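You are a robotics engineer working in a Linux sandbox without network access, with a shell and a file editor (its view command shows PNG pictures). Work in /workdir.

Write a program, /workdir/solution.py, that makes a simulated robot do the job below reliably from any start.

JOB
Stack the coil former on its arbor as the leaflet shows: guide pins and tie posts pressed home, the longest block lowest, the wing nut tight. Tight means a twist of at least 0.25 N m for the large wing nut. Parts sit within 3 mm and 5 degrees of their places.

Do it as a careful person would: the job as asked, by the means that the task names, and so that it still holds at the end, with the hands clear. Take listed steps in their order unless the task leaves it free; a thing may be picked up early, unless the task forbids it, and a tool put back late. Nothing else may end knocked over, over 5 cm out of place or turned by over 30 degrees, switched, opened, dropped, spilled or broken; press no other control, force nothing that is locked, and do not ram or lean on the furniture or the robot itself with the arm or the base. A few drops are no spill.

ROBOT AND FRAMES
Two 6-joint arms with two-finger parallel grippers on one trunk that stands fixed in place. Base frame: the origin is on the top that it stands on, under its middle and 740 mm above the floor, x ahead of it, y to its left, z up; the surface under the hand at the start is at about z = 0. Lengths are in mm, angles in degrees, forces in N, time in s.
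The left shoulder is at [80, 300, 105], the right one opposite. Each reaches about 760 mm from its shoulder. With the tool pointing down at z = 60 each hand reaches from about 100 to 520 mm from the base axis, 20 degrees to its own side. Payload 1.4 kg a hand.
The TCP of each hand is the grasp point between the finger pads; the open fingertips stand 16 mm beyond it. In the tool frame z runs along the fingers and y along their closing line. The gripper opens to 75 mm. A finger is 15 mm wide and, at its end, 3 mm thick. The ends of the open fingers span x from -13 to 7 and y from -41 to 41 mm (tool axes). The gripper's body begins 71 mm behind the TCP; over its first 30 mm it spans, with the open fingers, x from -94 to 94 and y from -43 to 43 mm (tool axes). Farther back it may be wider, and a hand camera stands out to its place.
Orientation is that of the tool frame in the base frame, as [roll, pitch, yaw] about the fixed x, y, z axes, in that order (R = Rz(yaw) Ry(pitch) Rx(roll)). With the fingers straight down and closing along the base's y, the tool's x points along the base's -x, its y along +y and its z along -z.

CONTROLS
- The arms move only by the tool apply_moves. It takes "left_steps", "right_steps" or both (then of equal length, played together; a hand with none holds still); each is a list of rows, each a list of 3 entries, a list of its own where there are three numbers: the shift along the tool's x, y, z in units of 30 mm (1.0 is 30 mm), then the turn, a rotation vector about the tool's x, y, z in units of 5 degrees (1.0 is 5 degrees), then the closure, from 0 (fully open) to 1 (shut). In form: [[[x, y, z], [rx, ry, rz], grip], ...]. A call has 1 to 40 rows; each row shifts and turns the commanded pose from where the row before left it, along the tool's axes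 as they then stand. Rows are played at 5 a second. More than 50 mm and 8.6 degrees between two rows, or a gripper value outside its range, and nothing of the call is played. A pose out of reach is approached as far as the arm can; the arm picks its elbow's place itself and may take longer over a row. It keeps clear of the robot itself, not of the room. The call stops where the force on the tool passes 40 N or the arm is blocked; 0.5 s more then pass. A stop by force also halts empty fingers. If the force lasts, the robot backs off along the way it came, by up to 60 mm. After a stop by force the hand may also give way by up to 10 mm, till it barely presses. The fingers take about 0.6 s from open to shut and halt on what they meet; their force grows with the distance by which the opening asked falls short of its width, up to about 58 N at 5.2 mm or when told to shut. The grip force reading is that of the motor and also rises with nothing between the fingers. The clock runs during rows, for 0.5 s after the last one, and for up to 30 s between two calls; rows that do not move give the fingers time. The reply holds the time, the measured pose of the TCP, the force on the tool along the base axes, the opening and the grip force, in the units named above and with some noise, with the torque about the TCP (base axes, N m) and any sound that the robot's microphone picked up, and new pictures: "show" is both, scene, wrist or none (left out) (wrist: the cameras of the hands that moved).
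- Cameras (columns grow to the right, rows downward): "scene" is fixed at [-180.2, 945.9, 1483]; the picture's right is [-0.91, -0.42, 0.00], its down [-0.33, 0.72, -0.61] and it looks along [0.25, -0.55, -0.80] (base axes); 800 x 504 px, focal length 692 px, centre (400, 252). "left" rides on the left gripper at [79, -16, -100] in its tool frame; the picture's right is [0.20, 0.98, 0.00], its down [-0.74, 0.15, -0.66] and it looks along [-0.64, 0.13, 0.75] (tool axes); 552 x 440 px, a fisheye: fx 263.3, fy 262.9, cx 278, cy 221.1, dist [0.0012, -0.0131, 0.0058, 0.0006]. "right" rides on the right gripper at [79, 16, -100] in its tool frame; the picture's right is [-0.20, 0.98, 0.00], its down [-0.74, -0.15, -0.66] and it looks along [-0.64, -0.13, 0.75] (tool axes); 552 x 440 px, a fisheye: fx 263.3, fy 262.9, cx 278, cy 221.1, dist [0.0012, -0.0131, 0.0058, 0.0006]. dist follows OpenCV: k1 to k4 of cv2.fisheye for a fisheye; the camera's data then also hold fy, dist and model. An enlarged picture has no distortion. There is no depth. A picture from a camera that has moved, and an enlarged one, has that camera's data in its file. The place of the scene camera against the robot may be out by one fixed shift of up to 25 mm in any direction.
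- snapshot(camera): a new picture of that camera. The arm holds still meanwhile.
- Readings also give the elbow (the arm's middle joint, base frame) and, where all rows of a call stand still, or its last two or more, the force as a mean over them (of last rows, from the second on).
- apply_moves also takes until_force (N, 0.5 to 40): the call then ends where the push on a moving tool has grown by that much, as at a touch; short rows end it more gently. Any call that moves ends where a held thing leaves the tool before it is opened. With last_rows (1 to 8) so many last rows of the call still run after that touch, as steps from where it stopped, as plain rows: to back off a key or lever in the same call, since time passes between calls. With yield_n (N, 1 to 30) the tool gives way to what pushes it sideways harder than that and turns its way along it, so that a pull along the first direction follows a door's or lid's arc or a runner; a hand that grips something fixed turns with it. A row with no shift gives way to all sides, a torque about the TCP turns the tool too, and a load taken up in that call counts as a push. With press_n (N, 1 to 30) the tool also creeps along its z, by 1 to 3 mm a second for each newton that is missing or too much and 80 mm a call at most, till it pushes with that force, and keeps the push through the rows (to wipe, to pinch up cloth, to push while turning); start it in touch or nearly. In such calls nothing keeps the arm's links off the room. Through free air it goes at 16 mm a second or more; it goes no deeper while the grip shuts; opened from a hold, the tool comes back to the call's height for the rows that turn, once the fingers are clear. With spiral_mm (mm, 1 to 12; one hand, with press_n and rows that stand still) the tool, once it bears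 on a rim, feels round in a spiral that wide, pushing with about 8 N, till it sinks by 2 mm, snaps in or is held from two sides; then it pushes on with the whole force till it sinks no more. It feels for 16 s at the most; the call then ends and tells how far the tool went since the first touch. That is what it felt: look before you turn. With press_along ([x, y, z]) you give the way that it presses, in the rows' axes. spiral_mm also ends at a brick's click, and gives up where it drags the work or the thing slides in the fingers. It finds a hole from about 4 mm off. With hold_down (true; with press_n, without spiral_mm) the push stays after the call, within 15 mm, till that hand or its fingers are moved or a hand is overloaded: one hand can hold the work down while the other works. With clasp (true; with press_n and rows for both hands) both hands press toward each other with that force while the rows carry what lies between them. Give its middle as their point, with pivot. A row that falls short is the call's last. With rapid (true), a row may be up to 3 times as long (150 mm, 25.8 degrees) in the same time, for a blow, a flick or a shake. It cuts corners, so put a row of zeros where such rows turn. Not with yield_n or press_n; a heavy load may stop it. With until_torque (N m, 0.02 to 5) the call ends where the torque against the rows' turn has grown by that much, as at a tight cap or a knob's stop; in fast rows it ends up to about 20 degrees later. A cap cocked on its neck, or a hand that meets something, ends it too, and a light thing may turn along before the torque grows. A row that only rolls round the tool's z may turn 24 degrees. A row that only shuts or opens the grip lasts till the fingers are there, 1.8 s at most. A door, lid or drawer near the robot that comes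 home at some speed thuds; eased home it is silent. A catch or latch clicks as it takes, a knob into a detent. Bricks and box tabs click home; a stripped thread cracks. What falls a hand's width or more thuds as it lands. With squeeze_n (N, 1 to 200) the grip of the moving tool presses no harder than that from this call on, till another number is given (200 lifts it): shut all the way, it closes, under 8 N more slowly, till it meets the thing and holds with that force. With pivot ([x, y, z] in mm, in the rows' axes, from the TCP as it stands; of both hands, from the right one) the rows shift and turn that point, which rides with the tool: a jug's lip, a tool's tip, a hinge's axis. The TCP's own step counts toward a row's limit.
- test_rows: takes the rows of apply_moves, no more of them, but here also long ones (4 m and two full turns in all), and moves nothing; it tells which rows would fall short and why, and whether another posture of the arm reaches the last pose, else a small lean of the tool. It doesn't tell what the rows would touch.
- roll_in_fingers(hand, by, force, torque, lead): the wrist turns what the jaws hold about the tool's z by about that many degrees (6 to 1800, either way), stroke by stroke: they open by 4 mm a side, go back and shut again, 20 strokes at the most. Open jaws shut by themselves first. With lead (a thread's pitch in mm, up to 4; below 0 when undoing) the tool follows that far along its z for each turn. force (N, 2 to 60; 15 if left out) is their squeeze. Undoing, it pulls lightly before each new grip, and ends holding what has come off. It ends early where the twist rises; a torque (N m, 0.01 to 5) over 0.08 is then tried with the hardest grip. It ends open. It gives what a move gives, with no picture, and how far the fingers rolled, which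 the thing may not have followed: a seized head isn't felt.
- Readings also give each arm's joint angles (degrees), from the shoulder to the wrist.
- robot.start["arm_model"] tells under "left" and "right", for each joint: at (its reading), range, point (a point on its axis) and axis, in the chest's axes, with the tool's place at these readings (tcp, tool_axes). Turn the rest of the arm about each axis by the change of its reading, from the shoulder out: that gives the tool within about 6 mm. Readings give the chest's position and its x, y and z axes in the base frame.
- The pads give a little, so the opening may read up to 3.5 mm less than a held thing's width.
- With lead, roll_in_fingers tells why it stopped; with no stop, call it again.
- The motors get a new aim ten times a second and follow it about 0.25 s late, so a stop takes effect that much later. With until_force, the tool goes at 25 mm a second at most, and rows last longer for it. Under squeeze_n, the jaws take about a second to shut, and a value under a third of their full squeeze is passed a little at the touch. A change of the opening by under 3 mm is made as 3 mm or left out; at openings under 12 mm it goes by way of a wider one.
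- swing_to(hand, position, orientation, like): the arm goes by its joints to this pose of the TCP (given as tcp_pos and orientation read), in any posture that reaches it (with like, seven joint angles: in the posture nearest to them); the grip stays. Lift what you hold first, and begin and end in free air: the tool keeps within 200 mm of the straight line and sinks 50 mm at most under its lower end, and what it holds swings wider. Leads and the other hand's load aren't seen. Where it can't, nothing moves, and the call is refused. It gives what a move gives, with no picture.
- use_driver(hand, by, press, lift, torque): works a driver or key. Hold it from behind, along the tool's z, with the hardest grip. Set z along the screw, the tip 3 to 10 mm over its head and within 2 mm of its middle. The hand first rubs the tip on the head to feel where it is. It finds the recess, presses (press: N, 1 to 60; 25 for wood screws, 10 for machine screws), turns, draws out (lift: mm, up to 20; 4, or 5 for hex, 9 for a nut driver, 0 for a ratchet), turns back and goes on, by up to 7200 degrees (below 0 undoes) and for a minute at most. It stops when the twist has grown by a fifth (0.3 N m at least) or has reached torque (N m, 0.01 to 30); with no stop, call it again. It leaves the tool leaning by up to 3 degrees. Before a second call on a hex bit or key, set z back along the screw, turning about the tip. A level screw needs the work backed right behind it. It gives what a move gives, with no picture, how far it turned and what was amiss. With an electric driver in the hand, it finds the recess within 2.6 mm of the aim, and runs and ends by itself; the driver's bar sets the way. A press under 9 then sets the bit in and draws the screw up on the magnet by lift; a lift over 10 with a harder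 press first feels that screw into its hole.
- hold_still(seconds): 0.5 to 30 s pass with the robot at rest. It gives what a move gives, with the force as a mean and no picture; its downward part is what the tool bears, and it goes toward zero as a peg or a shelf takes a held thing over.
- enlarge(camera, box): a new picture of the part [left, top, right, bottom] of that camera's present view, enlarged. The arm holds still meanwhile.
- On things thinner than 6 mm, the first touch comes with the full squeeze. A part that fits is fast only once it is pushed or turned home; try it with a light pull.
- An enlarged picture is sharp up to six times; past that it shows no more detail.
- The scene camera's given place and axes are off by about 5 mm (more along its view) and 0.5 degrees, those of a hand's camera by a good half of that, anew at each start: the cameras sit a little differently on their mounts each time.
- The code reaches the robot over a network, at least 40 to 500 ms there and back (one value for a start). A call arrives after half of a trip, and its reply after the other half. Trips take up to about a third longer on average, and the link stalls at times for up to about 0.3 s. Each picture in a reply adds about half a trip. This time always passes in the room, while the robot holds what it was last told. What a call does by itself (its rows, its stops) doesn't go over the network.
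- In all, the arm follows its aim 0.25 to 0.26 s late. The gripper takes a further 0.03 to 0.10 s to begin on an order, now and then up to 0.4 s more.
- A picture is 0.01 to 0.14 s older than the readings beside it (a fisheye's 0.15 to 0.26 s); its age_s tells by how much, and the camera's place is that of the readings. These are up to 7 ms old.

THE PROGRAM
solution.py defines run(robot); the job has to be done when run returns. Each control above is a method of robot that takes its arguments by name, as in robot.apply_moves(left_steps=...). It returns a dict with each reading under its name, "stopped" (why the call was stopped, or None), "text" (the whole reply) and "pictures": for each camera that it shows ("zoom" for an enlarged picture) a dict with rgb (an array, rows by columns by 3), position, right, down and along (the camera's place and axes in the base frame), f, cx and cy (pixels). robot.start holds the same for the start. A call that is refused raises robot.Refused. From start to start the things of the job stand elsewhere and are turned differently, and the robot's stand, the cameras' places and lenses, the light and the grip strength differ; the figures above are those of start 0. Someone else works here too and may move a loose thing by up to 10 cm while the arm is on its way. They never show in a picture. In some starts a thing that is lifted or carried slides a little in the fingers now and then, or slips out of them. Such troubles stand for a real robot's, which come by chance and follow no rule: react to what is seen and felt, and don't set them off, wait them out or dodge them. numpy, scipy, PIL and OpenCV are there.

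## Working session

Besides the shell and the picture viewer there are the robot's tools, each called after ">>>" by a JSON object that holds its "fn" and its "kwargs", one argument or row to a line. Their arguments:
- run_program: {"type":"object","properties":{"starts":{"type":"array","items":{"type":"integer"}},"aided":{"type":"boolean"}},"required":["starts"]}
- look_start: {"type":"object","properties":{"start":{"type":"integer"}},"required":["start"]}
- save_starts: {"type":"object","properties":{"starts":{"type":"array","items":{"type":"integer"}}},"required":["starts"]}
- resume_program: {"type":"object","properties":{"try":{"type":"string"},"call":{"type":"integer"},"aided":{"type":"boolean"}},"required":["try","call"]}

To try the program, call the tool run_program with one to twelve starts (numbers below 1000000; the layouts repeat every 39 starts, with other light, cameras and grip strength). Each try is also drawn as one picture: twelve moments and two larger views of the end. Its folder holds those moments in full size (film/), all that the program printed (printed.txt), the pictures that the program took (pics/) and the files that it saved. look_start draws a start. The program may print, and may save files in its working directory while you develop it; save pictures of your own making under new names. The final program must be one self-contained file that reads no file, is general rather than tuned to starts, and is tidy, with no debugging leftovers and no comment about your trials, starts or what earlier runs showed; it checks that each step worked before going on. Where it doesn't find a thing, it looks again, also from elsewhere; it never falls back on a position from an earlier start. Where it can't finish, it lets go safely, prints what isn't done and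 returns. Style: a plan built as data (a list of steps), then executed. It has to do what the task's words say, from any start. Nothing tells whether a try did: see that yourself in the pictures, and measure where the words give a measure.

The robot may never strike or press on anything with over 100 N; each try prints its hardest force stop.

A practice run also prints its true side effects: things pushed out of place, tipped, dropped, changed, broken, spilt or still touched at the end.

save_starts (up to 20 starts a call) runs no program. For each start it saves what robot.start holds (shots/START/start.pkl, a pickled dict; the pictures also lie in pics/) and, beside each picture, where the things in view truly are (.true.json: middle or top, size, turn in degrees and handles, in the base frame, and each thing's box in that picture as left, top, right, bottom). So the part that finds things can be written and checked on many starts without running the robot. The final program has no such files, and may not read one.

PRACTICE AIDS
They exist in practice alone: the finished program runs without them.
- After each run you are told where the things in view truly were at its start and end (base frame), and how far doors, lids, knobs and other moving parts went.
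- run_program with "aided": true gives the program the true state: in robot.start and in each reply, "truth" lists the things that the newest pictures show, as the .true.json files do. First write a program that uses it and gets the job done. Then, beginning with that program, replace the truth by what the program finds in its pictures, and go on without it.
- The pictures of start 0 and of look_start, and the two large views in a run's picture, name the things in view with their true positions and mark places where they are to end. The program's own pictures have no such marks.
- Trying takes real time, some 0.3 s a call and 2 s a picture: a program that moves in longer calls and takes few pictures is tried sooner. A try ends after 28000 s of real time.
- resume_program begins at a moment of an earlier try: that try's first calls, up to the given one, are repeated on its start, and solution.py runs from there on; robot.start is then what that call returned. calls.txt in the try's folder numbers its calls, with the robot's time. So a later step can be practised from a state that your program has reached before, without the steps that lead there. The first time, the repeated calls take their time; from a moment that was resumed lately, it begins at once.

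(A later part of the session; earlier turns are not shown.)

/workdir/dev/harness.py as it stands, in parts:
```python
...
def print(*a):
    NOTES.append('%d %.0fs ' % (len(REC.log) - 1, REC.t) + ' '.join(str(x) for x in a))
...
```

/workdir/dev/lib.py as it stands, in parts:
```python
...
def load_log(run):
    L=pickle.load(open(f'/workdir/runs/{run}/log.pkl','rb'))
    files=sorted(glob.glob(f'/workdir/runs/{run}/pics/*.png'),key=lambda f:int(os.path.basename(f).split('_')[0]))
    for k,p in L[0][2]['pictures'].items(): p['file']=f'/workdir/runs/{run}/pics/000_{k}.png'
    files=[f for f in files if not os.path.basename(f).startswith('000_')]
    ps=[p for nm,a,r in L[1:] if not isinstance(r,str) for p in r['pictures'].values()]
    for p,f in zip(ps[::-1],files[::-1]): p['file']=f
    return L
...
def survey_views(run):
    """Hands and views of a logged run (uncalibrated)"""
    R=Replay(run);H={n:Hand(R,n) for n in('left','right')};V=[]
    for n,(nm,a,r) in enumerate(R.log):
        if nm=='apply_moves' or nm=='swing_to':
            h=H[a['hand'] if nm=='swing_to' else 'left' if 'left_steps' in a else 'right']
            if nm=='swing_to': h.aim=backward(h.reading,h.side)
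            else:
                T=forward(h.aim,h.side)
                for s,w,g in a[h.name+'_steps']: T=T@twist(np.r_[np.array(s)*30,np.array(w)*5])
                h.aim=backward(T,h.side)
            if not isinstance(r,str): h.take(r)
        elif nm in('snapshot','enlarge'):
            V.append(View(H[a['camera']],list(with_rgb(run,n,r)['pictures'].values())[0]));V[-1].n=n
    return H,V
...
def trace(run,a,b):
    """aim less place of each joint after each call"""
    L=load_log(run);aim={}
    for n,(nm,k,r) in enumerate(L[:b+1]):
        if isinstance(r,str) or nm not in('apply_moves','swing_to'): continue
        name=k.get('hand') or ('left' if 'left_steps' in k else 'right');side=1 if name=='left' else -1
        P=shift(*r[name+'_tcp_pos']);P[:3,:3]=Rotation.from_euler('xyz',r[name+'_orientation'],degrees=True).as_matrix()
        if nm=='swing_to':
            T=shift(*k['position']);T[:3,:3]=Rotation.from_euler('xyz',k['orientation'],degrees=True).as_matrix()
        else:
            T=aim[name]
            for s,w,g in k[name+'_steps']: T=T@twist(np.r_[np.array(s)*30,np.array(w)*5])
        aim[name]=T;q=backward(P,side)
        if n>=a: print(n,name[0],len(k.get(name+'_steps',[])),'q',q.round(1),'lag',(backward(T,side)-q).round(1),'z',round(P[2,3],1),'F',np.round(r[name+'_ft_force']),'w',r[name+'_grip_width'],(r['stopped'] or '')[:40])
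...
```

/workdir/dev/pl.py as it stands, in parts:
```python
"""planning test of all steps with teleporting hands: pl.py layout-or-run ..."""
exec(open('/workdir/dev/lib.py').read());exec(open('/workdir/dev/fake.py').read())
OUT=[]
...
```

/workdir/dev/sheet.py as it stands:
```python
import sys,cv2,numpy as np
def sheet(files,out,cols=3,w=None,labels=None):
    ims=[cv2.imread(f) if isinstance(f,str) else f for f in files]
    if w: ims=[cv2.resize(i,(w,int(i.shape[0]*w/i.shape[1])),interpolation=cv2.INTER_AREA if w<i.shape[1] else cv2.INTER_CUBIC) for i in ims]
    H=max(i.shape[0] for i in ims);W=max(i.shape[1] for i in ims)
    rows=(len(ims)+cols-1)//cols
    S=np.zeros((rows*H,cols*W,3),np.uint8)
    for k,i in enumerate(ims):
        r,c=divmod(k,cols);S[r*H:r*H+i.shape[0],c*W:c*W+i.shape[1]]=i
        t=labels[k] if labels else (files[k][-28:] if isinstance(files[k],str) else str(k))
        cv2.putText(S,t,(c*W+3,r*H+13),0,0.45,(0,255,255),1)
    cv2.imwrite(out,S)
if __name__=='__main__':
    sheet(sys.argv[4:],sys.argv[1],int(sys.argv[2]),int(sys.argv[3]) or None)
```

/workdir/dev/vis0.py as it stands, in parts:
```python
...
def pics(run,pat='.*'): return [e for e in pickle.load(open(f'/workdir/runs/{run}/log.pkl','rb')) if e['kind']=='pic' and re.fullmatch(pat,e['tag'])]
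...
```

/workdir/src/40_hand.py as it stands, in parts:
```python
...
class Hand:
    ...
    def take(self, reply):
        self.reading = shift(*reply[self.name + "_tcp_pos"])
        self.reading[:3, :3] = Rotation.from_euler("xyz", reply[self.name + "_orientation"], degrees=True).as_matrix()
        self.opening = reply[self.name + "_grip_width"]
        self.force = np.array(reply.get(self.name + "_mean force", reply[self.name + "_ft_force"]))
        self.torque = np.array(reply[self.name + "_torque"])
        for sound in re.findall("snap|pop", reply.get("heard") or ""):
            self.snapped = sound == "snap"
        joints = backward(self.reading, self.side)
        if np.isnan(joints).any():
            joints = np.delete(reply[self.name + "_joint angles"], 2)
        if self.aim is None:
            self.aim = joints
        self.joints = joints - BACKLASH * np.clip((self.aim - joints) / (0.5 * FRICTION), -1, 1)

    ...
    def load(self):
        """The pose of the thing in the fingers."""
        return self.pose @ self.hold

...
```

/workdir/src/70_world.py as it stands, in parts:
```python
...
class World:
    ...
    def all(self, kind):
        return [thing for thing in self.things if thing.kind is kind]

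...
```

>>> {"fn": "run_program", "kwargs": {
  "starts": [182,185,186,187,188,189,190,191,192,193,194,195]
}}

```text
start 182: the simulator could not run this start; take another

start 185: the program ran to its end; ended at 979 s after 479 calls; force stops 0; side effects: none; picture: runs/024_start185/film.png
truly, at the start (base frame, mm): cheek plate middle [251.0, 356.0, 17.0], turned -12.0 degrees; red former block middle [380.0, -362.0, 6.0], turned 86.0 degrees; cheek plate middle [234.0, 270.0, 17.0], turned -12.0 degrees; yellow former block middle [261.0, -315.0, 6.0], turned -42.0 degrees; cheek plate middle [216.0, 184.0, 17.0], turned -12.0 degrees; green former block middle [513.0, -375.0, 6.0], turned 32.0 degrees; cheek plate middle [389.0, 327.0, 17.0], turned -12.0 degrees; blue former block middle [167.0, -454.0, 6.0], turned -177.0 degrees; cheek plate middle [371.0, 241.0, 17.0], turned -12.0 degrees; white former block middle [454.0, -15.0, 6.0], turned -107.0 degrees; cheek plate middle [353.0, 155.0, 17.0], turned -12.0 degrees; guide pin middle [339.0, -185.0, 59.0], turned -100.0 degrees; guide pin middle [388.0, -194.0, 59.0], turned -100.0 degrees; brass tie post middle [496.0, 68.0, 7.0], turned 127.0 degrees; brass tie post middle [151.0, 76.0, 7.0], turned 7.0 degrees; large wing nut middle [268.0, 50.0, 11.0], turned 84.0 degrees
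truly, at the end (base frame, mm): cheek plate middle [251.0, 356.0, 17.0], turned -12.0 degrees; red former block middle [336.0, -35.0, 59.0], turned -90.0 degrees; cheek plate middle [234.0, 270.0, 17.0], turned -12.0 degrees; yellow former block middle [335.0, -35.0, 76.0], turned 90.0 degrees; cheek plate middle [216.0, 184.0, 17.0], turned -12.0 degrees; green former block middle [335.0, -35.0, 93.0], turned 90.0 degrees; cheek plate middle [335.0, -35.0, 85.0], turned -90.0 degrees; blue former block middle [167.0, -454.0, 6.0], turned -177.0 degrees; cheek plate middle [336.0, -35.0, 51.0], turned -90.0 degrees; white former block middle [454.0, -15.0, 6.0], turned -107.0 degrees; cheek plate middle [335.0, -35.0, 68.0], turned -90.0 degrees; guide pin middle [335.0, -55.0, 92.0], turned -90.0 degrees; guide pin middle [335.0, -15.0, 92.0], turned -167.0 degrees; brass tie post middle [496.0, 68.0, 7.0], turned 127.0 degrees; brass tie post middle [151.0, 76.0, 7.0], turned 7.0 degrees; large wing nut middle [268.0, 50.0, 11.0], turned 84.0 degrees
478 976s Stopped: the plate was given up. Not done: stack plate, stack blue block, stack plate, stack white block, stack plate, press_in tie post, press_in tie  | setbacks 20 | wall 2269 cpu 132

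start 186: the program ran to its end; ended at 1033 s after 506 calls; force stops 0; side effects: none; picture: runs/024_start186/film.png
truly, at the start (base frame, mm): cheek plate middle [210.0, 351.0, 17.0], turned 3.0 degrees; red former block middle [487.0, -420.0, 6.0], turned -109.0 degrees; cheek plate middle [215.0, 263.0, 17.0], turned 3.0 degrees; yellow former block middle [430.0, 2.0, 6.0], turned -22.0 degrees; cheek plate middle [220.0, 176.0, 17.0], turned 3.0 degrees; green former block middle [260.0, -282.0, 6.0], turned 179.0 degrees; cheek plate middle [350.0, 359.0, 17.0], turned 3.0 degrees; blue former block middle [194.0, -213.0, 6.0], turned 160.0 degrees; cheek plate middle [355.0, 271.0, 17.0], turned 3.0 degrees; white former block middle [360.0, -367.0, 6.0], turned -81.0 degrees; cheek plate middle [360.0, 184.0, 17.0], turned 3.0 degrees; guide pin middle [408.0, -185.0, 59.0], turned -53.0 degrees; guide pin middle [448.0, -155.0, 59.0], turned -53.0 degrees; brass tie post middle [346.0, 86.0, 7.0], turned 144.0 degrees; brass tie post middle [467.0, 101.0, 7.0], turned -123.0 degrees; large wing nut middle [198.0, 57.0, 11.0], turned 145.0 degrees
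truly, at the end (base frame, mm): cheek plate middle [210.0, 351.0, 17.0], turned 3.0 degrees; red former block middle [335.0, -35.0, 59.0], turned -91.0 degrees; cheek plate middle [331.0, 478.0, 3.0], turned -29.0 degrees; yellow former block middle [335.0, -35.0, 76.0], turned 90.0 degrees; cheek plate middle [335.0, -35.0, 51.0], turned -90.0 degrees; green former block middle [335.0, -36.0, 93.0], turned -90.0 degrees; cheek plate middle [335.0, -36.0, 84.0], turned -90.0 degrees; blue former block middle [335.0, -35.0, 110.0], turned -89.0 degrees; cheek plate middle [335.0, -35.0, 67.0], turned -91.0 degrees; white former block middle [360.0, -367.0, 6.0], turned -81.0 degrees; cheek plate middle [335.0, -35.0, 101.0], turned -89.0 degrees; guide pin middle [335.0, -55.0, 92.0], turned -59.0 degrees; guide pin middle [335.0, -15.0, 92.0], turned -135.0 degrees; brass tie post middle [346.0, 86.0, 7.0], turned 144.0 degrees; brass tie post middle [467.0, 101.0, 7.0], turned -123.0 degrees; large wing nut middle [198.0, 57.0, 11.0], turned 145.0 degrees
solution.py:1994: RuntimeWarning: invalid value encountered in arccos
  if g.hand: T=g.thing.pose@g.grip;print('move out',g.thing.kind.name,g.hand.name,round(g.rating),'at',g.thing.middle.round(),'w',g.width,g.opening,'tilt',round(np.degrees(np.arccos(-T[2,2]))),'roll',round(np.degrees(np.arcsin(T[2,1]))),'skew',round(np.degrees(np.arcsin(abs(T[:3,1]@g.thing.pose[:3,g.thing.kind.long_axis])))))
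CRASH
506 1032s Traceback (most recent call last):
  File "solution.py", line 2076, in run
    try: _run(REC)
         ~~~~^^^^^
  File "solution.py", line 1974, in r | setbacks 0 | wall 2711 cpu 123

start 187: the program ran to its end; ended at 1771 s after 815 calls; force stops 0; side effects: none; picture: runs/024_start187/film.png
truly, at the start (base frame, mm): cheek plate middle [337.0, 356.0, 17.0], turned 4.0 degrees; red former block middle [217.0, -474.0, 6.0], turned -110.0 degrees; cheek plate middle [344.0, 269.0, 17.0], turned 4.0 degrees; yellow former block middle [174.0, -106.0, 6.0], turned -170.0 degrees; cheek plate middle [351.0, 181.0, 17.0], turned 4.0 degrees; green former block middle [567.0, -428.0, 6.0], turned -118.0 degrees; cheek plate middle [477.0, 367.0, 17.0], turned 4.0 degrees; blue former block middle [381.0, -439.0, 6.0], turned 110.0 degrees; cheek plate middle [484.0, 279.0, 17.0], turned 4.0 degrees; white former block middle [266.0, -340.0, 6.0], turned 125.0 degrees; cheek plate middle [491.0, 192.0, 17.0], turned 4.0 degrees; guide pin middle [323.0, -202.0, 59.0], turned -106.0 degrees; guide pin middle [371.0, -216.0, 59.0], turned -106.0 degrees; brass tie post middle [152.0, -25.0, 7.0], turned -88.0 degrees; brass tie post middle [427.0, -273.0, 7.0], turned -119.0 degrees; ribbed plate rest middle [414.0, 274.0, 7.0], turned -86.0 degrees
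truly, at the end (base frame, mm): cheek plate middle [385.0, -35.0, 51.0], turned -90.0 degrees; red former block middle [385.0, -35.0, 59.0], turned 90.0 degrees; cheek plate middle [344.0, 270.0, 17.0], turned 5.0 degrees; yellow former block middle [385.0, -35.0, 76.0], turned -91.0 degrees; cheek plate middle [355.0, 181.0, 17.0], turned 4.0 degrees; green former block middle [506.0, -34.0, 6.0], turned -87.0 degrees; cheek plate middle [385.0, -35.0, 68.0], turned -89.0 degrees; blue former block middle [381.0, -439.0, 6.0], turned 110.0 degrees; cheek plate middle [385.0, -35.0, 85.0], turned -90.0 degrees; white former block middle [266.0, -340.0, 6.0], turned 125.0 degrees; cheek plate middle [491.0, 192.0, 17.0], turned 4.0 degrees; guide pin middle [385.0, -55.0, 93.0], turned -45.0 degrees; guide pin middle [385.0, -15.0, 92.0], turned -141.0 degrees; brass tie post middle [427.0, -273.0, 7.0], turned -119.0 degrees; large wing nut middle [147.0, 220.0, 11.0], turned -116.0 degrees; pin block middle [351.0, -208.0, 15.0], turned -109.0 degrees
814 1767s Stopped: the green block was given up. Not done: stack green block, stack plate, stack blue block, stack plate, stack white block, stack plate, press_ | setbacks 11 | wall 2734 cpu 159

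start 188: the program ran to its end; ended at 1616 s after 837 calls; force stops 0; side effects: none; picture: runs/024_start188/film.png
truly, at the start (base frame, mm): cheek plate middle [200.0, 396.0, 17.0], turned 4.0 degrees; red former block middle [421.0, -367.0, 6.0], turned -25.0 degrees; cheek plate middle [205.0, 308.0, 17.0], turned 4.0 degrees; yellow former block middle [121.0, -13.0, 6.0], turned -88.0 degrees; cheek plate middle [211.0, 221.0, 17.0], turned 4.0 degrees; green former block middle [524.0, -236.0, 6.0], turned 144.0 degrees; cheek plate middle [340.0, 405.0, 17.0], turned 4.0 degrees; blue former block middle [182.0, -308.0, 6.0], turned 47.0 degrees; cheek plate middle [345.0, 317.0, 17.0], turned 4.0 degrees; white former block middle [255.0, 67.0, 6.0], turned 140.0 degrees; cheek plate middle [350.0, 229.0, 17.0], turned 4.0 degrees; guide pin middle [291.0, -116.0, 59.0], turned -81.0 degrees; guide pin middle [341.0, -108.0, 59.0], turned -81.0 degrees; brass tie post middle [411.0, 49.0, 7.0], turned -123.0 degrees; brass tie post middle [366.0, -280.0, 7.0], turned 173.0 degrees; large wing nut middle [432.0, -73.0, 11.0], turned 119.0 degrees
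truly, at the end (base frame, mm): cheek plate middle [335.0, 15.0, 67.0], turned -90.0 degrees; red former block middle [335.0, 15.0, 59.0], turned 90.0 degrees; cheek plate middle [334.0, 15.0, 135.0], turned -90.0 degrees; yellow former block middle [335.0, 14.0, 76.0], turned -90.0 degrees; cheek plate middle [335.0, 15.0, 51.0], turned -90.0 degrees; green former block middle [335.0, 14.0, 93.0], turned -90.0 degrees; cheek plate middle [335.0, 14.0, 84.0], turned -90.0 degrees; blue former block middle [335.0, 14.0, 110.0], turned -90.0 degrees; cheek plate middle [335.0, 14.0, 101.0], turned -90.0 degrees; white former block middle [334.0, 14.0, 127.0], turned 90.0 degrees; cheek plate middle [334.0, 14.0, 118.0], turned -90.0 degrees; guide pin middle [335.0, -5.0, 93.0], turned -45.0 degrees; guide pin middle [335.0, 35.0, 92.0], turned -153.0 degrees; brass tie post middle [308.0, 106.0, 7.0], turned -1.0 degrees; brass tie post middle [335.0, -55.0, 58.0], turned -64.0 degrees; large wing nut middle [432.0, -73.0, 11.0], turned 119.0 degrees
833 1593s Stopped: the tie post was given up. Not done: press_in tie post, set_on wing nut, screw_down wing nut. | setbacks 10 | wall 8861 cpu 197

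start 189: the program did not end by itself; ended at 4333 s after 2014 calls; force stops 0; side effects: cf nut is still touched; picture: runs/024_start189/film.png
truly, at the start (base frame, mm): cheek plate middle [306.0, 442.0, 17.0], turned -14.0 degrees; red former block middle [451.0, -409.0, 6.0], turned 107.0 degrees; cheek plate middle [284.0, 357.0, 17.0], turned -14.0 degrees; yellow former block middle [326.0, -108.0, 6.0], turned -127.0 degrees; cheek plate middle [263.0, 272.0, 17.0], turned -14.0 degrees; green former block middle [522.0, -183.0, 6.0], turned -30.0 degrees; cheek plate middle [441.0, 408.0, 17.0], turned -14.0 degrees; blue former block middle [90.0, -137.0, 6.0], turned 69.0 degrees; cheek plate middle [420.0, 322.0, 17.0], turned -14.0 degrees; white former block middle [411.0, -259.0, 6.0], turned -151.0 degrees; cheek plate middle [399.0, 237.0, 17.0], turned -14.0 degrees; guide pin middle [434.0, -86.0, 59.0], turned -96.0 degrees; guide pin middle [483.0, -91.0, 59.0], turned -96.0 degrees; brass tie post middle [274.0, 147.0, 7.0], turned 154.0 degrees; brass tie post middle [237.0, -281.0, 7.0], turned -161.0 degrees; large wing nut middle [457.0, 35.0, 11.0], turned -111.0 degrees
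truly, at the end (base frame, mm): cheek plate middle [385.0, 65.0, 67.0], turned -93.0 degrees; red former block middle [385.0, 65.0, 59.0], turned -93.0 degrees; cheek plate middle [385.0, 65.0, 50.0], turned -93.0 degrees; yellow former block middle [385.0, 65.0, 76.0], turned -93.0 degrees; cheek plate middle [385.0, 65.0, 135.0], turned -94.0 degrees; green former block middle [385.0, 65.0, 93.0], turned 87.0 degrees; cheek plate middle [385.0, 65.0, 118.0], turned -94.0 degrees; blue former block middle [385.0, 65.0, 110.0], turned 87.0 degrees; cheek plate middle [385.0, 65.0, 101.0], turned -93.0 degrees; white former block middle [385.0, 65.0, 127.0], turned -93.0 degrees; cheek plate middle [385.0, 65.0, 84.0], turned -93.0 degrees; guide pin middle [384.0, 45.0, 92.0], turned -63.0 degrees; guide pin middle [386.0, 85.0, 92.0], turned -152.0 degrees; brass tie post middle [388.0, 135.0, 58.0], turned 61.0 degrees; brass tie post middle [382.0, -5.0, 58.0], turned -104.0 degrees; large wing nut middle [385.0, 65.0, 156.0], turned 119.0 degrees

start 190: the program ran to its end; ended at 1678 s after 811 calls; force stops 0; side effects: none; picture: runs/024_start190/film.png
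truly, at the start (base frame, mm): cheek plate middle [340.0, 383.0, 17.0], turned -24.0 degrees; red former block middle [574.0, -348.0, 6.0], turned 178.0 degrees; cheek plate middle [304.0, 303.0, 17.0], turned -24.0 degrees; yellow former block middle [479.0, -79.0, 6.0], turned -63.0 degrees; cheek plate middle [268.0, 223.0, 17.0], turned -24.0 degrees; green former block middle [473.0, -173.0, 6.0], turned -172.0 degrees; cheek plate middle [468.0, 325.0, 17.0], turned -24.0 degrees; blue former block middle [214.0, -262.0, 6.0], turned -20.0 degrees; cheek plate middle [431.0, 245.0, 17.0], turned -24.0 degrees; white former block middle [349.0, -382.0, 6.0], turned 92.0 degrees; cheek plate middle [395.0, 165.0, 17.0], turned -24.0 degrees; guide pin middle [360.0, -267.0, 59.0], turned -69.0 degrees; guide pin middle [408.0, -246.0, 59.0], turned -61.0 degrees; brass tie post middle [311.0, -188.0, 7.0], turned 114.0 degrees; brass tie post middle [511.0, 64.0, 7.0], turned 37.0 degrees; large wing nut middle [273.0, 60.0, 11.0], turned 71.0 degrees
truly, at the end (base frame, mm): cheek plate middle [283.0, -32.0, 15.0], turned -83.0 degrees; red former block middle [385.0, -35.0, 59.0], turned -90.0 degrees; cheek plate middle [385.0, -35.0, 51.0], turned -90.0 degrees; yellow former block middle [479.0, -79.0, 6.0], turned -63.0 degrees; cheek plate middle [268.0, 223.0, 17.0], turned -24.0 degrees; green former block middle [473.0, -173.0, 6.0], turned -172.0 degrees; cheek plate middle [468.0, 325.0, 17.0], turned -24.0 degrees; blue former block middle [214.0, -262.0, 6.0], turned -20.0 degrees; cheek plate middle [431.0, 245.0, 17.0], turned -24.0 degrees; white former block middle [349.0, -382.0, 6.0], turned 92.0 degrees; cheek plate middle [395.0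, 165.0, 17.0], turned -24.0 degrees; guide pin middle [386.0, -55.0, 92.0], turned -73.0 degrees; guide pin middle [385.0, -15.0, 92.0], turned -144.0 degrees; brass tie post middle [311.0, -188.0, 7.0], turned 114.0 degrees; brass tie post middle [511.0, 64.0, 7.0], turned 37.0 degrees; large wing nut middle [273.0, 60.0, 11.0], turned 71.0 degrees
807 1665s Stopped: the plate was given up. Not done: stack plate, stack yellow block, stack plate, stack green block, stack plate, stack blue block, stack plate | setbacks 9 | wall 6063 cpu 263

start 191: the program ran to its end; ended at 2738 s after 1098 calls; force stops 0; side effects: none; picture: runs/024_start191/film.png
truly, at the start (base frame, mm): cheek plate middle [347.0, 299.0, 17.0], turned -1.0 degrees; red former block middle [303.0, -487.0, 6.0], turned 176.0 degrees; cheek plate middle [346.0, 211.0, 17.0], turned -1.0 degrees; yellow former block middle [131.0, -164.0, 6.0], turned -53.0 degrees; cheek plate middle [344.0, 124.0, 17.0], turned -1.0 degrees; green former block middle [220.0, -309.0, 6.0], turned -8.0 degrees; cheek plate middle [487.0, 297.0, 17.0], turned -1.0 degrees; blue former block middle [649.0, -316.0, 6.0], turned -23.0 degrees; cheek plate middle [486.0, 209.0, 17.0], turned -1.0 degrees; white former block middle [536.0, -386.0, 6.0], turned 175.0 degrees; cheek plate middle [484.0, 121.0, 17.0], turned -1.0 degrees; guide pin middle [323.0, -230.0, 59.0], turned -129.0 degrees; guide pin middle [361.0, -261.0, 59.0], turned -129.0 degrees; brass tie post middle [142.0, 31.0, 7.0], turned -157.0 degrees; brass tie post middle [430.0, -301.0, 7.0], turned 14.0 degrees; large wing nut middle [225.0, 26.0, 11.0], turned 162.0 degrees
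truly, at the end (base frame, mm): cheek plate middle [385.0, -35.0, 50.0], turned -93.0 degrees; red former block middle [385.0, -35.0, 59.0], turned -94.0 degrees; cheek plate middle [385.0, -35.0, 67.0], turned -93.0 degrees; yellow former block middle [385.0, -35.0, 76.0], turned -93.0 degrees; cheek plate middle [385.0, -35.0, 84.0], turned -93.0 degrees; green former block middle [385.0, -35.0, 93.0], turned -93.0 degrees; cheek plate middle [385.0, -35.0, 101.0], turned -93.0 degrees; blue former block middle [385.0, -35.0, 110.0], turned 88.0 degrees; cheek plate middle [385.0, -35.0, 118.0], turned -93.0 degrees; white former block middle [385.0, -35.0, 127.0], turned -93.0 degrees; cheek plate middle [385.0, -35.0, 135.0], turned -93.0 degrees; guide pin middle [384.0, -55.0, 92.0], turned -63.0 degrees; guide pin middle [386.0, -15.0, 93.0], turned -126.0 degrees; brass tie post middle [389.0, 35.0, 58.0], turned 84.0 degrees; brass tie post middle [381.0, -105.0, 58.0], turned -87.0 degrees; large wing nut middle [385.0, -35.0, 155.0], turned 20.0 degrees
1097 2734s The coil former is stacked and its nut is tight. | setbacks 2 | wall 15005 cpu 333

start 192: the program ran to its end; ended at 1508 s after 768 calls; force stops 0; side effects: none; picture: runs/024_start192/film.png
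truly, at the start (base frame, mm): cheek plate middle [225.0, 266.0, 17.0], turned 32.0 degrees; red former block middle [525.0, -311.0, 6.0], turned -149.0 degrees; cheek plate middle [272.0, 192.0, 17.0], turned 32.0 degrees; yellow former block middle [179.0, -144.0, 6.0], turned 4.0 degrees; cheek plate middle [319.0, 118.0, 17.0], turned 32.0 degrees; green former block middle [384.0, -491.0, 6.0], turned 151.0 degrees; cheek plate middle [343.0, 341.0, 17.0], turned 32.0 degrees; blue former block middle [213.0, -247.0, 6.0], turned 94.0 degrees; cheek plate middle [390.0, 267.0, 17.0], turned 32.0 degrees; white former block middle [458.0, -40.0, 6.0], turned 92.0 degrees; cheek plate middle [437.0, 193.0, 17.0], turned 32.0 degrees; guide pin middle [348.0, -240.0, 59.0], turned -63.0 degrees; guide pin middle [393.0, -217.0, 59.0], turned -63.0 degrees; brass tie post middle [471.0, -202.0, 7.0], turned -34.0 degrees; brass tie post middle [421.0, -372.0, 7.0], turned -22.0 degrees; large wing nut middle [246.0, -20.0, 11.0], turned -128.0 degrees
truly, at the end (base frame, mm): cheek plate middle [385.0, -85.0, 135.0], turned -92.0 degrees; red former block middle [385.0, -85.0, 59.0], turned -90.0 degrees; cheek plate middle [385.0, -86.0, 67.0], turned -92.0 degrees; yellow former block middle [385.0, -86.0, 76.0], turned 88.0 degrees; cheek plate middle [385.0, -86.0, 101.0], turned -92.0 degrees; green former block middle [385.0, -86.0, 93.0], turned -92.0 degrees; cheek plate middle [385.0, -85.0, 51.0], turned -91.0 degrees; blue former block middle [385.0, -85.0, 110.0], turned 88.0 degrees; cheek plate middle [385.0, -86.0, 84.0], turned -92.0 degrees; white former block middle [385.0, -85.0, 127.0], turned -93.0 degrees; cheek plate middle [385.0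, -85.0, 118.0], turned -93.0 degrees; guide pin middle [384.0, -105.0, 92.0], turned -76.0 degrees; guide pin middle [386.0, -65.0, 92.0], turned -136.0 degrees; brass tie post middle [275.0, -75.0, 7.0], turned 24.0 degrees; brass tie post middle [385.0, -155.0, 58.0], turned -99.0 degrees; large wing nut middle [246.0, -20.0, 11.0], turned -128.0 degrees
764 1494s Stopped: the tie post was given up. Not done: press_in tie post, set_on wing nut, screw_down wing nut. | setbacks 11 | wall 8583 cpu 193

start 193: the program ran to its end; ended at 867 s after 457 calls; force stops 0; side effects: none; picture: runs/024_start193/film.png
truly, at the start (base frame, mm): cheek plate middle [337.0, 347.0, 17.0], turned -12.0 degrees; red former block middle [419.0, -360.0, 6.0], turned -96.0 degrees; cheek plate middle [319.0, 261.0, 17.0], turned -12.0 degrees; yellow former block middle [319.0, -333.0, 6.0], turned -133.0 degrees; cheek plate middle [300.0, 176.0, 17.0], turned -12.0 degrees; green former block middle [542.0, -387.0, 6.0], turned -70.0 degrees; cheek plate middle [474.0, 317.0, 17.0], turned -12.0 degrees; blue former block middle [72.0, -165.0, 6.0], turned -178.0 degrees; cheek plate middle [455.0, 232.0, 17.0], turned -12.0 degrees; white former block middle [185.0, -110.0, 6.0], turned -110.0 degrees; cheek plate middle [437.0, 146.0, 17.0], turned -12.0 degrees; guide pin middle [331.0, -239.0, 59.0], turned -78.0 degrees; guide pin middle [380.0, -229.0, 59.0], turned -78.0 degrees; brass tie post middle [445.0, -10.0, 7.0], turned -42.0 degrees; brass tie post middle [128.0, -41.0, 7.0], turned -179.0 degrees; large wing nut middle [517.0, -115.0, 11.0], turned -32.0 degrees
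truly, at the end (base frame, mm): cheek plate middle [385.0, -35.0, 85.0], turned -90.0 degrees; red former block middle [385.0, -35.0, 59.0], turned 90.0 degrees; cheek plate middle [385.0, -35.0, 51.0], turned -90.0 degrees; yellow former block middle [385.0, -35.0, 76.0], turned -90.0 degrees; cheek plate middle [385.0, -35.0, 68.0], turned -89.0 degrees; green former block middle [385.0, -35.0, 93.0], turned 90.0 degrees; cheek plate middle [474.0, 317.0, 17.0], turned -12.0 degrees; blue former block middle [72.0, -165.0, 6.0], turned -178.0 degrees; cheek plate middle [456.0, 232.0, 17.0], turned -12.0 degrees; white former block middle [185.0, -110.0, 6.0], turned -110.0 degrees; cheek plate middle [385.0, -35.0, 102.0], turned -90.0 degrees; guide pin middle [385.0, -55.0, 92.0], turned -76.0 degrees; guide pin middle [385.0, -15.0, 92.0], turned -136.0 degrees; brass tie post middle [250.0, -195.0, 6.0], turned -14.0 degrees; brass tie post middle [128.0, -41.0, 7.0], turned -179.0 degrees; large wing nut middle [517.0, -115.0, 11.0], turned -32.0 degrees
456 864s Stopped: the blue block was given up. Not done: stack blue block, stack plate, stack white block, stack plate, press_in tie post, press_in tie post, se | setbacks 10 | wall 1848 cpu 148

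start 194: the program ran to its end; ended at 1662 s after 712 calls; force stops 0; side effects: none; picture: runs/024_start194/film.png
truly, at the start (base frame, mm): cheek plate middle [319.0, 545.0, 17.0], turned -5.0 degrees; red former block middle [498.0, -168.0, 6.0], turned -44.0 degrees; cheek plate middle [312.0, 458.0, 17.0], turned -5.0 degrees; yellow former block middle [432.0, -274.0, 6.0], turned -21.0 degrees; cheek plate middle [304.0, 370.0, 17.0], turned -5.0 degrees; green former block middle [356.0, -30.0, 6.0], turned 65.0 degrees; cheek plate middle [459.0, 533.0, 17.0], turned -5.0 degrees; blue former block middle [202.0, -115.0, 6.0], turned 130.0 degrees; cheek plate middle [451.0, 445.0, 17.0], turned -5.0 degrees; white former block middle [266.0, -217.0, 6.0], turned -40.0 degrees; cheek plate middle [443.0, 358.0, 17.0], turned -5.0 degrees; guide pin middle [455.0, 64.0, 59.0], turned -98.0 degrees; guide pin middle [505.0, 56.0, 59.0], turned -98.0 degrees; brass tie post middle [248.0, 268.0, 7.0], turned -39.0 degrees; brass tie post middle [319.0, 138.0, 6.0], turned -48.0 degrees; large wing nut middle [133.0, 10.0, 11.0], turned -175.0 degrees
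truly, at the end (base frame, mm): cheek plate middle [385.0, 165.0, 84.0], turned -88.0 degrees; red former block middle [385.0, 165.0, 59.0], turned -89.0 degrees; cheek plate middle [386.0, 165.0, 51.0], turned -89.0 degrees; yellow former block middle [385.0, 165.0, 76.0], turned -90.0 degrees; cheek plate middle [385.0, 165.0, 67.0], turned -88.0 degrees; green former block middle [385.0, 165.0, 93.0], turned 92.0 degrees; cheek plate middle [459.0, 533.0, 17.0], turned -5.0 degrees; blue former block middle [386.0, 165.0, 110.0], turned 90.0 degrees; cheek plate middle [385.0, 165.0, 118.0], turned -89.0 degrees; white former block middle [266.0, -217.0, 6.0], turned -40.0 degrees; cheek plate middle [386.0, 165.0, 101.0], turned -90.0 degrees; guide pin middle [385.0, 145.0, 92.0], turned -75.0 degrees; guide pin middle [385.0, 185.0, 92.0], turned -75.0 degrees; brass tie post middle [248.0, 268.0, 7.0], turned -39.0 degrees; brass tie post middle [234.0, 1.0, 6.0], turned -151.0 degrees; large wing nut middle [133.0, 10.0, 11.0], turned -175.0 degrees
711 1656s Stopped: the white block was given up. Not done: stack white block, stack plate, press_in tie post, press_in tie post, set_on wing nut, screw_down win | setbacks 15 | wall 3808 cpu 260

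start 195: the program ran to its end; ended at 843 s after 414 calls; force stops 0; side effects: none; picture: runs/024_start195/film.png
truly, at the start (base frame, mm): cheek plate middle [330.0, 330.0, 17.0], turned 9.0 degrees; red former block middle [500.0, -321.0, 6.0], turned -45.0 degrees; cheek plate middle [344.0, 243.0, 17.0], turned 9.0 degrees; yellow former block middle [350.0, -195.0, 6.0], turned 139.0 degrees; cheek plate middle [358.0, 157.0, 17.0], turned 9.0 degrees; green former block middle [273.0, -390.0, 6.0], turned 107.0 degrees; cheek plate middle [469.0, 352.0, 17.0], turned 9.0 degrees; blue former block middle [503.0, -69.0, 6.0], turned -173.0 degrees; cheek plate middle [482.0, 265.0, 17.0], turned 9.0 degrees; white former block middle [189.0, -198.0, 6.0], turned 64.0 degrees; cheek plate middle [496.0, 179.0, 17.0], turned 9.0 degrees; guide pin middle [469.0, -185.0, 59.0], turned -63.0 degrees; guide pin middle [514.0, -162.0, 59.0], turned -63.0 degrees; brass tie post middle [446.0, 25.0, 7.0], turned 109.0 degrees; brass tie post middle [135.0, 141.0, 7.0], turned 133.0 degrees; large wing nut middle [196.0, -28.0, 11.0], turned -147.0 degrees
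truly, at the end (base frame, mm): cheek plate middle [330.0, 330.0, 17.0], turned 9.0 degrees; red former block middle [385.0, -35.0, 59.0], turned 89.0 degrees; cheek plate middle [385.0, -35.0, 51.0], turned -91.0 degrees; yellow former block middle [385.0, -35.0, 76.0], turned 91.0 degrees; cheek plate middle [385.0, -35.0, 68.0], turned -90.0 degrees; green former block middle [385.0, -36.0, 93.0], turned -90.0 degrees; cheek plate middle [469.0, 352.0, 17.0], turned 9.0 degrees; blue former block middle [272.0, 40.0, 6.0], turned 161.0 degrees; cheek plate middle [385.0, -35.0, 85.0], turned -89.0 degrees; white former block middle [189.0, -198.0, 6.0], turned 64.0 degrees; cheek plate middle [496.0, 179.0, 17.0], turned 9.0 degrees; guide pin middle [385.0, -55.0, 92.0], turned -30.0 degrees; guide pin middle [385.0, -15.0, 92.0], turned -151.0 degrees; brass tie post middle [446.0, 25.0, 7.0], turned 109.0 degrees; brass tie post middle [135.0, 141.0, 7.0], turned 133.0 degrees; large wing nut middle [196.0, -28.0, 11.0], turned -147.0 degrees
413 839s Stopped: the green block was given up. Not done: stack green block, stack plate, stack blue block, stack plate, stack white block, stack plate, press_i | setbacks 9 | wall 2208 cpu 127
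```

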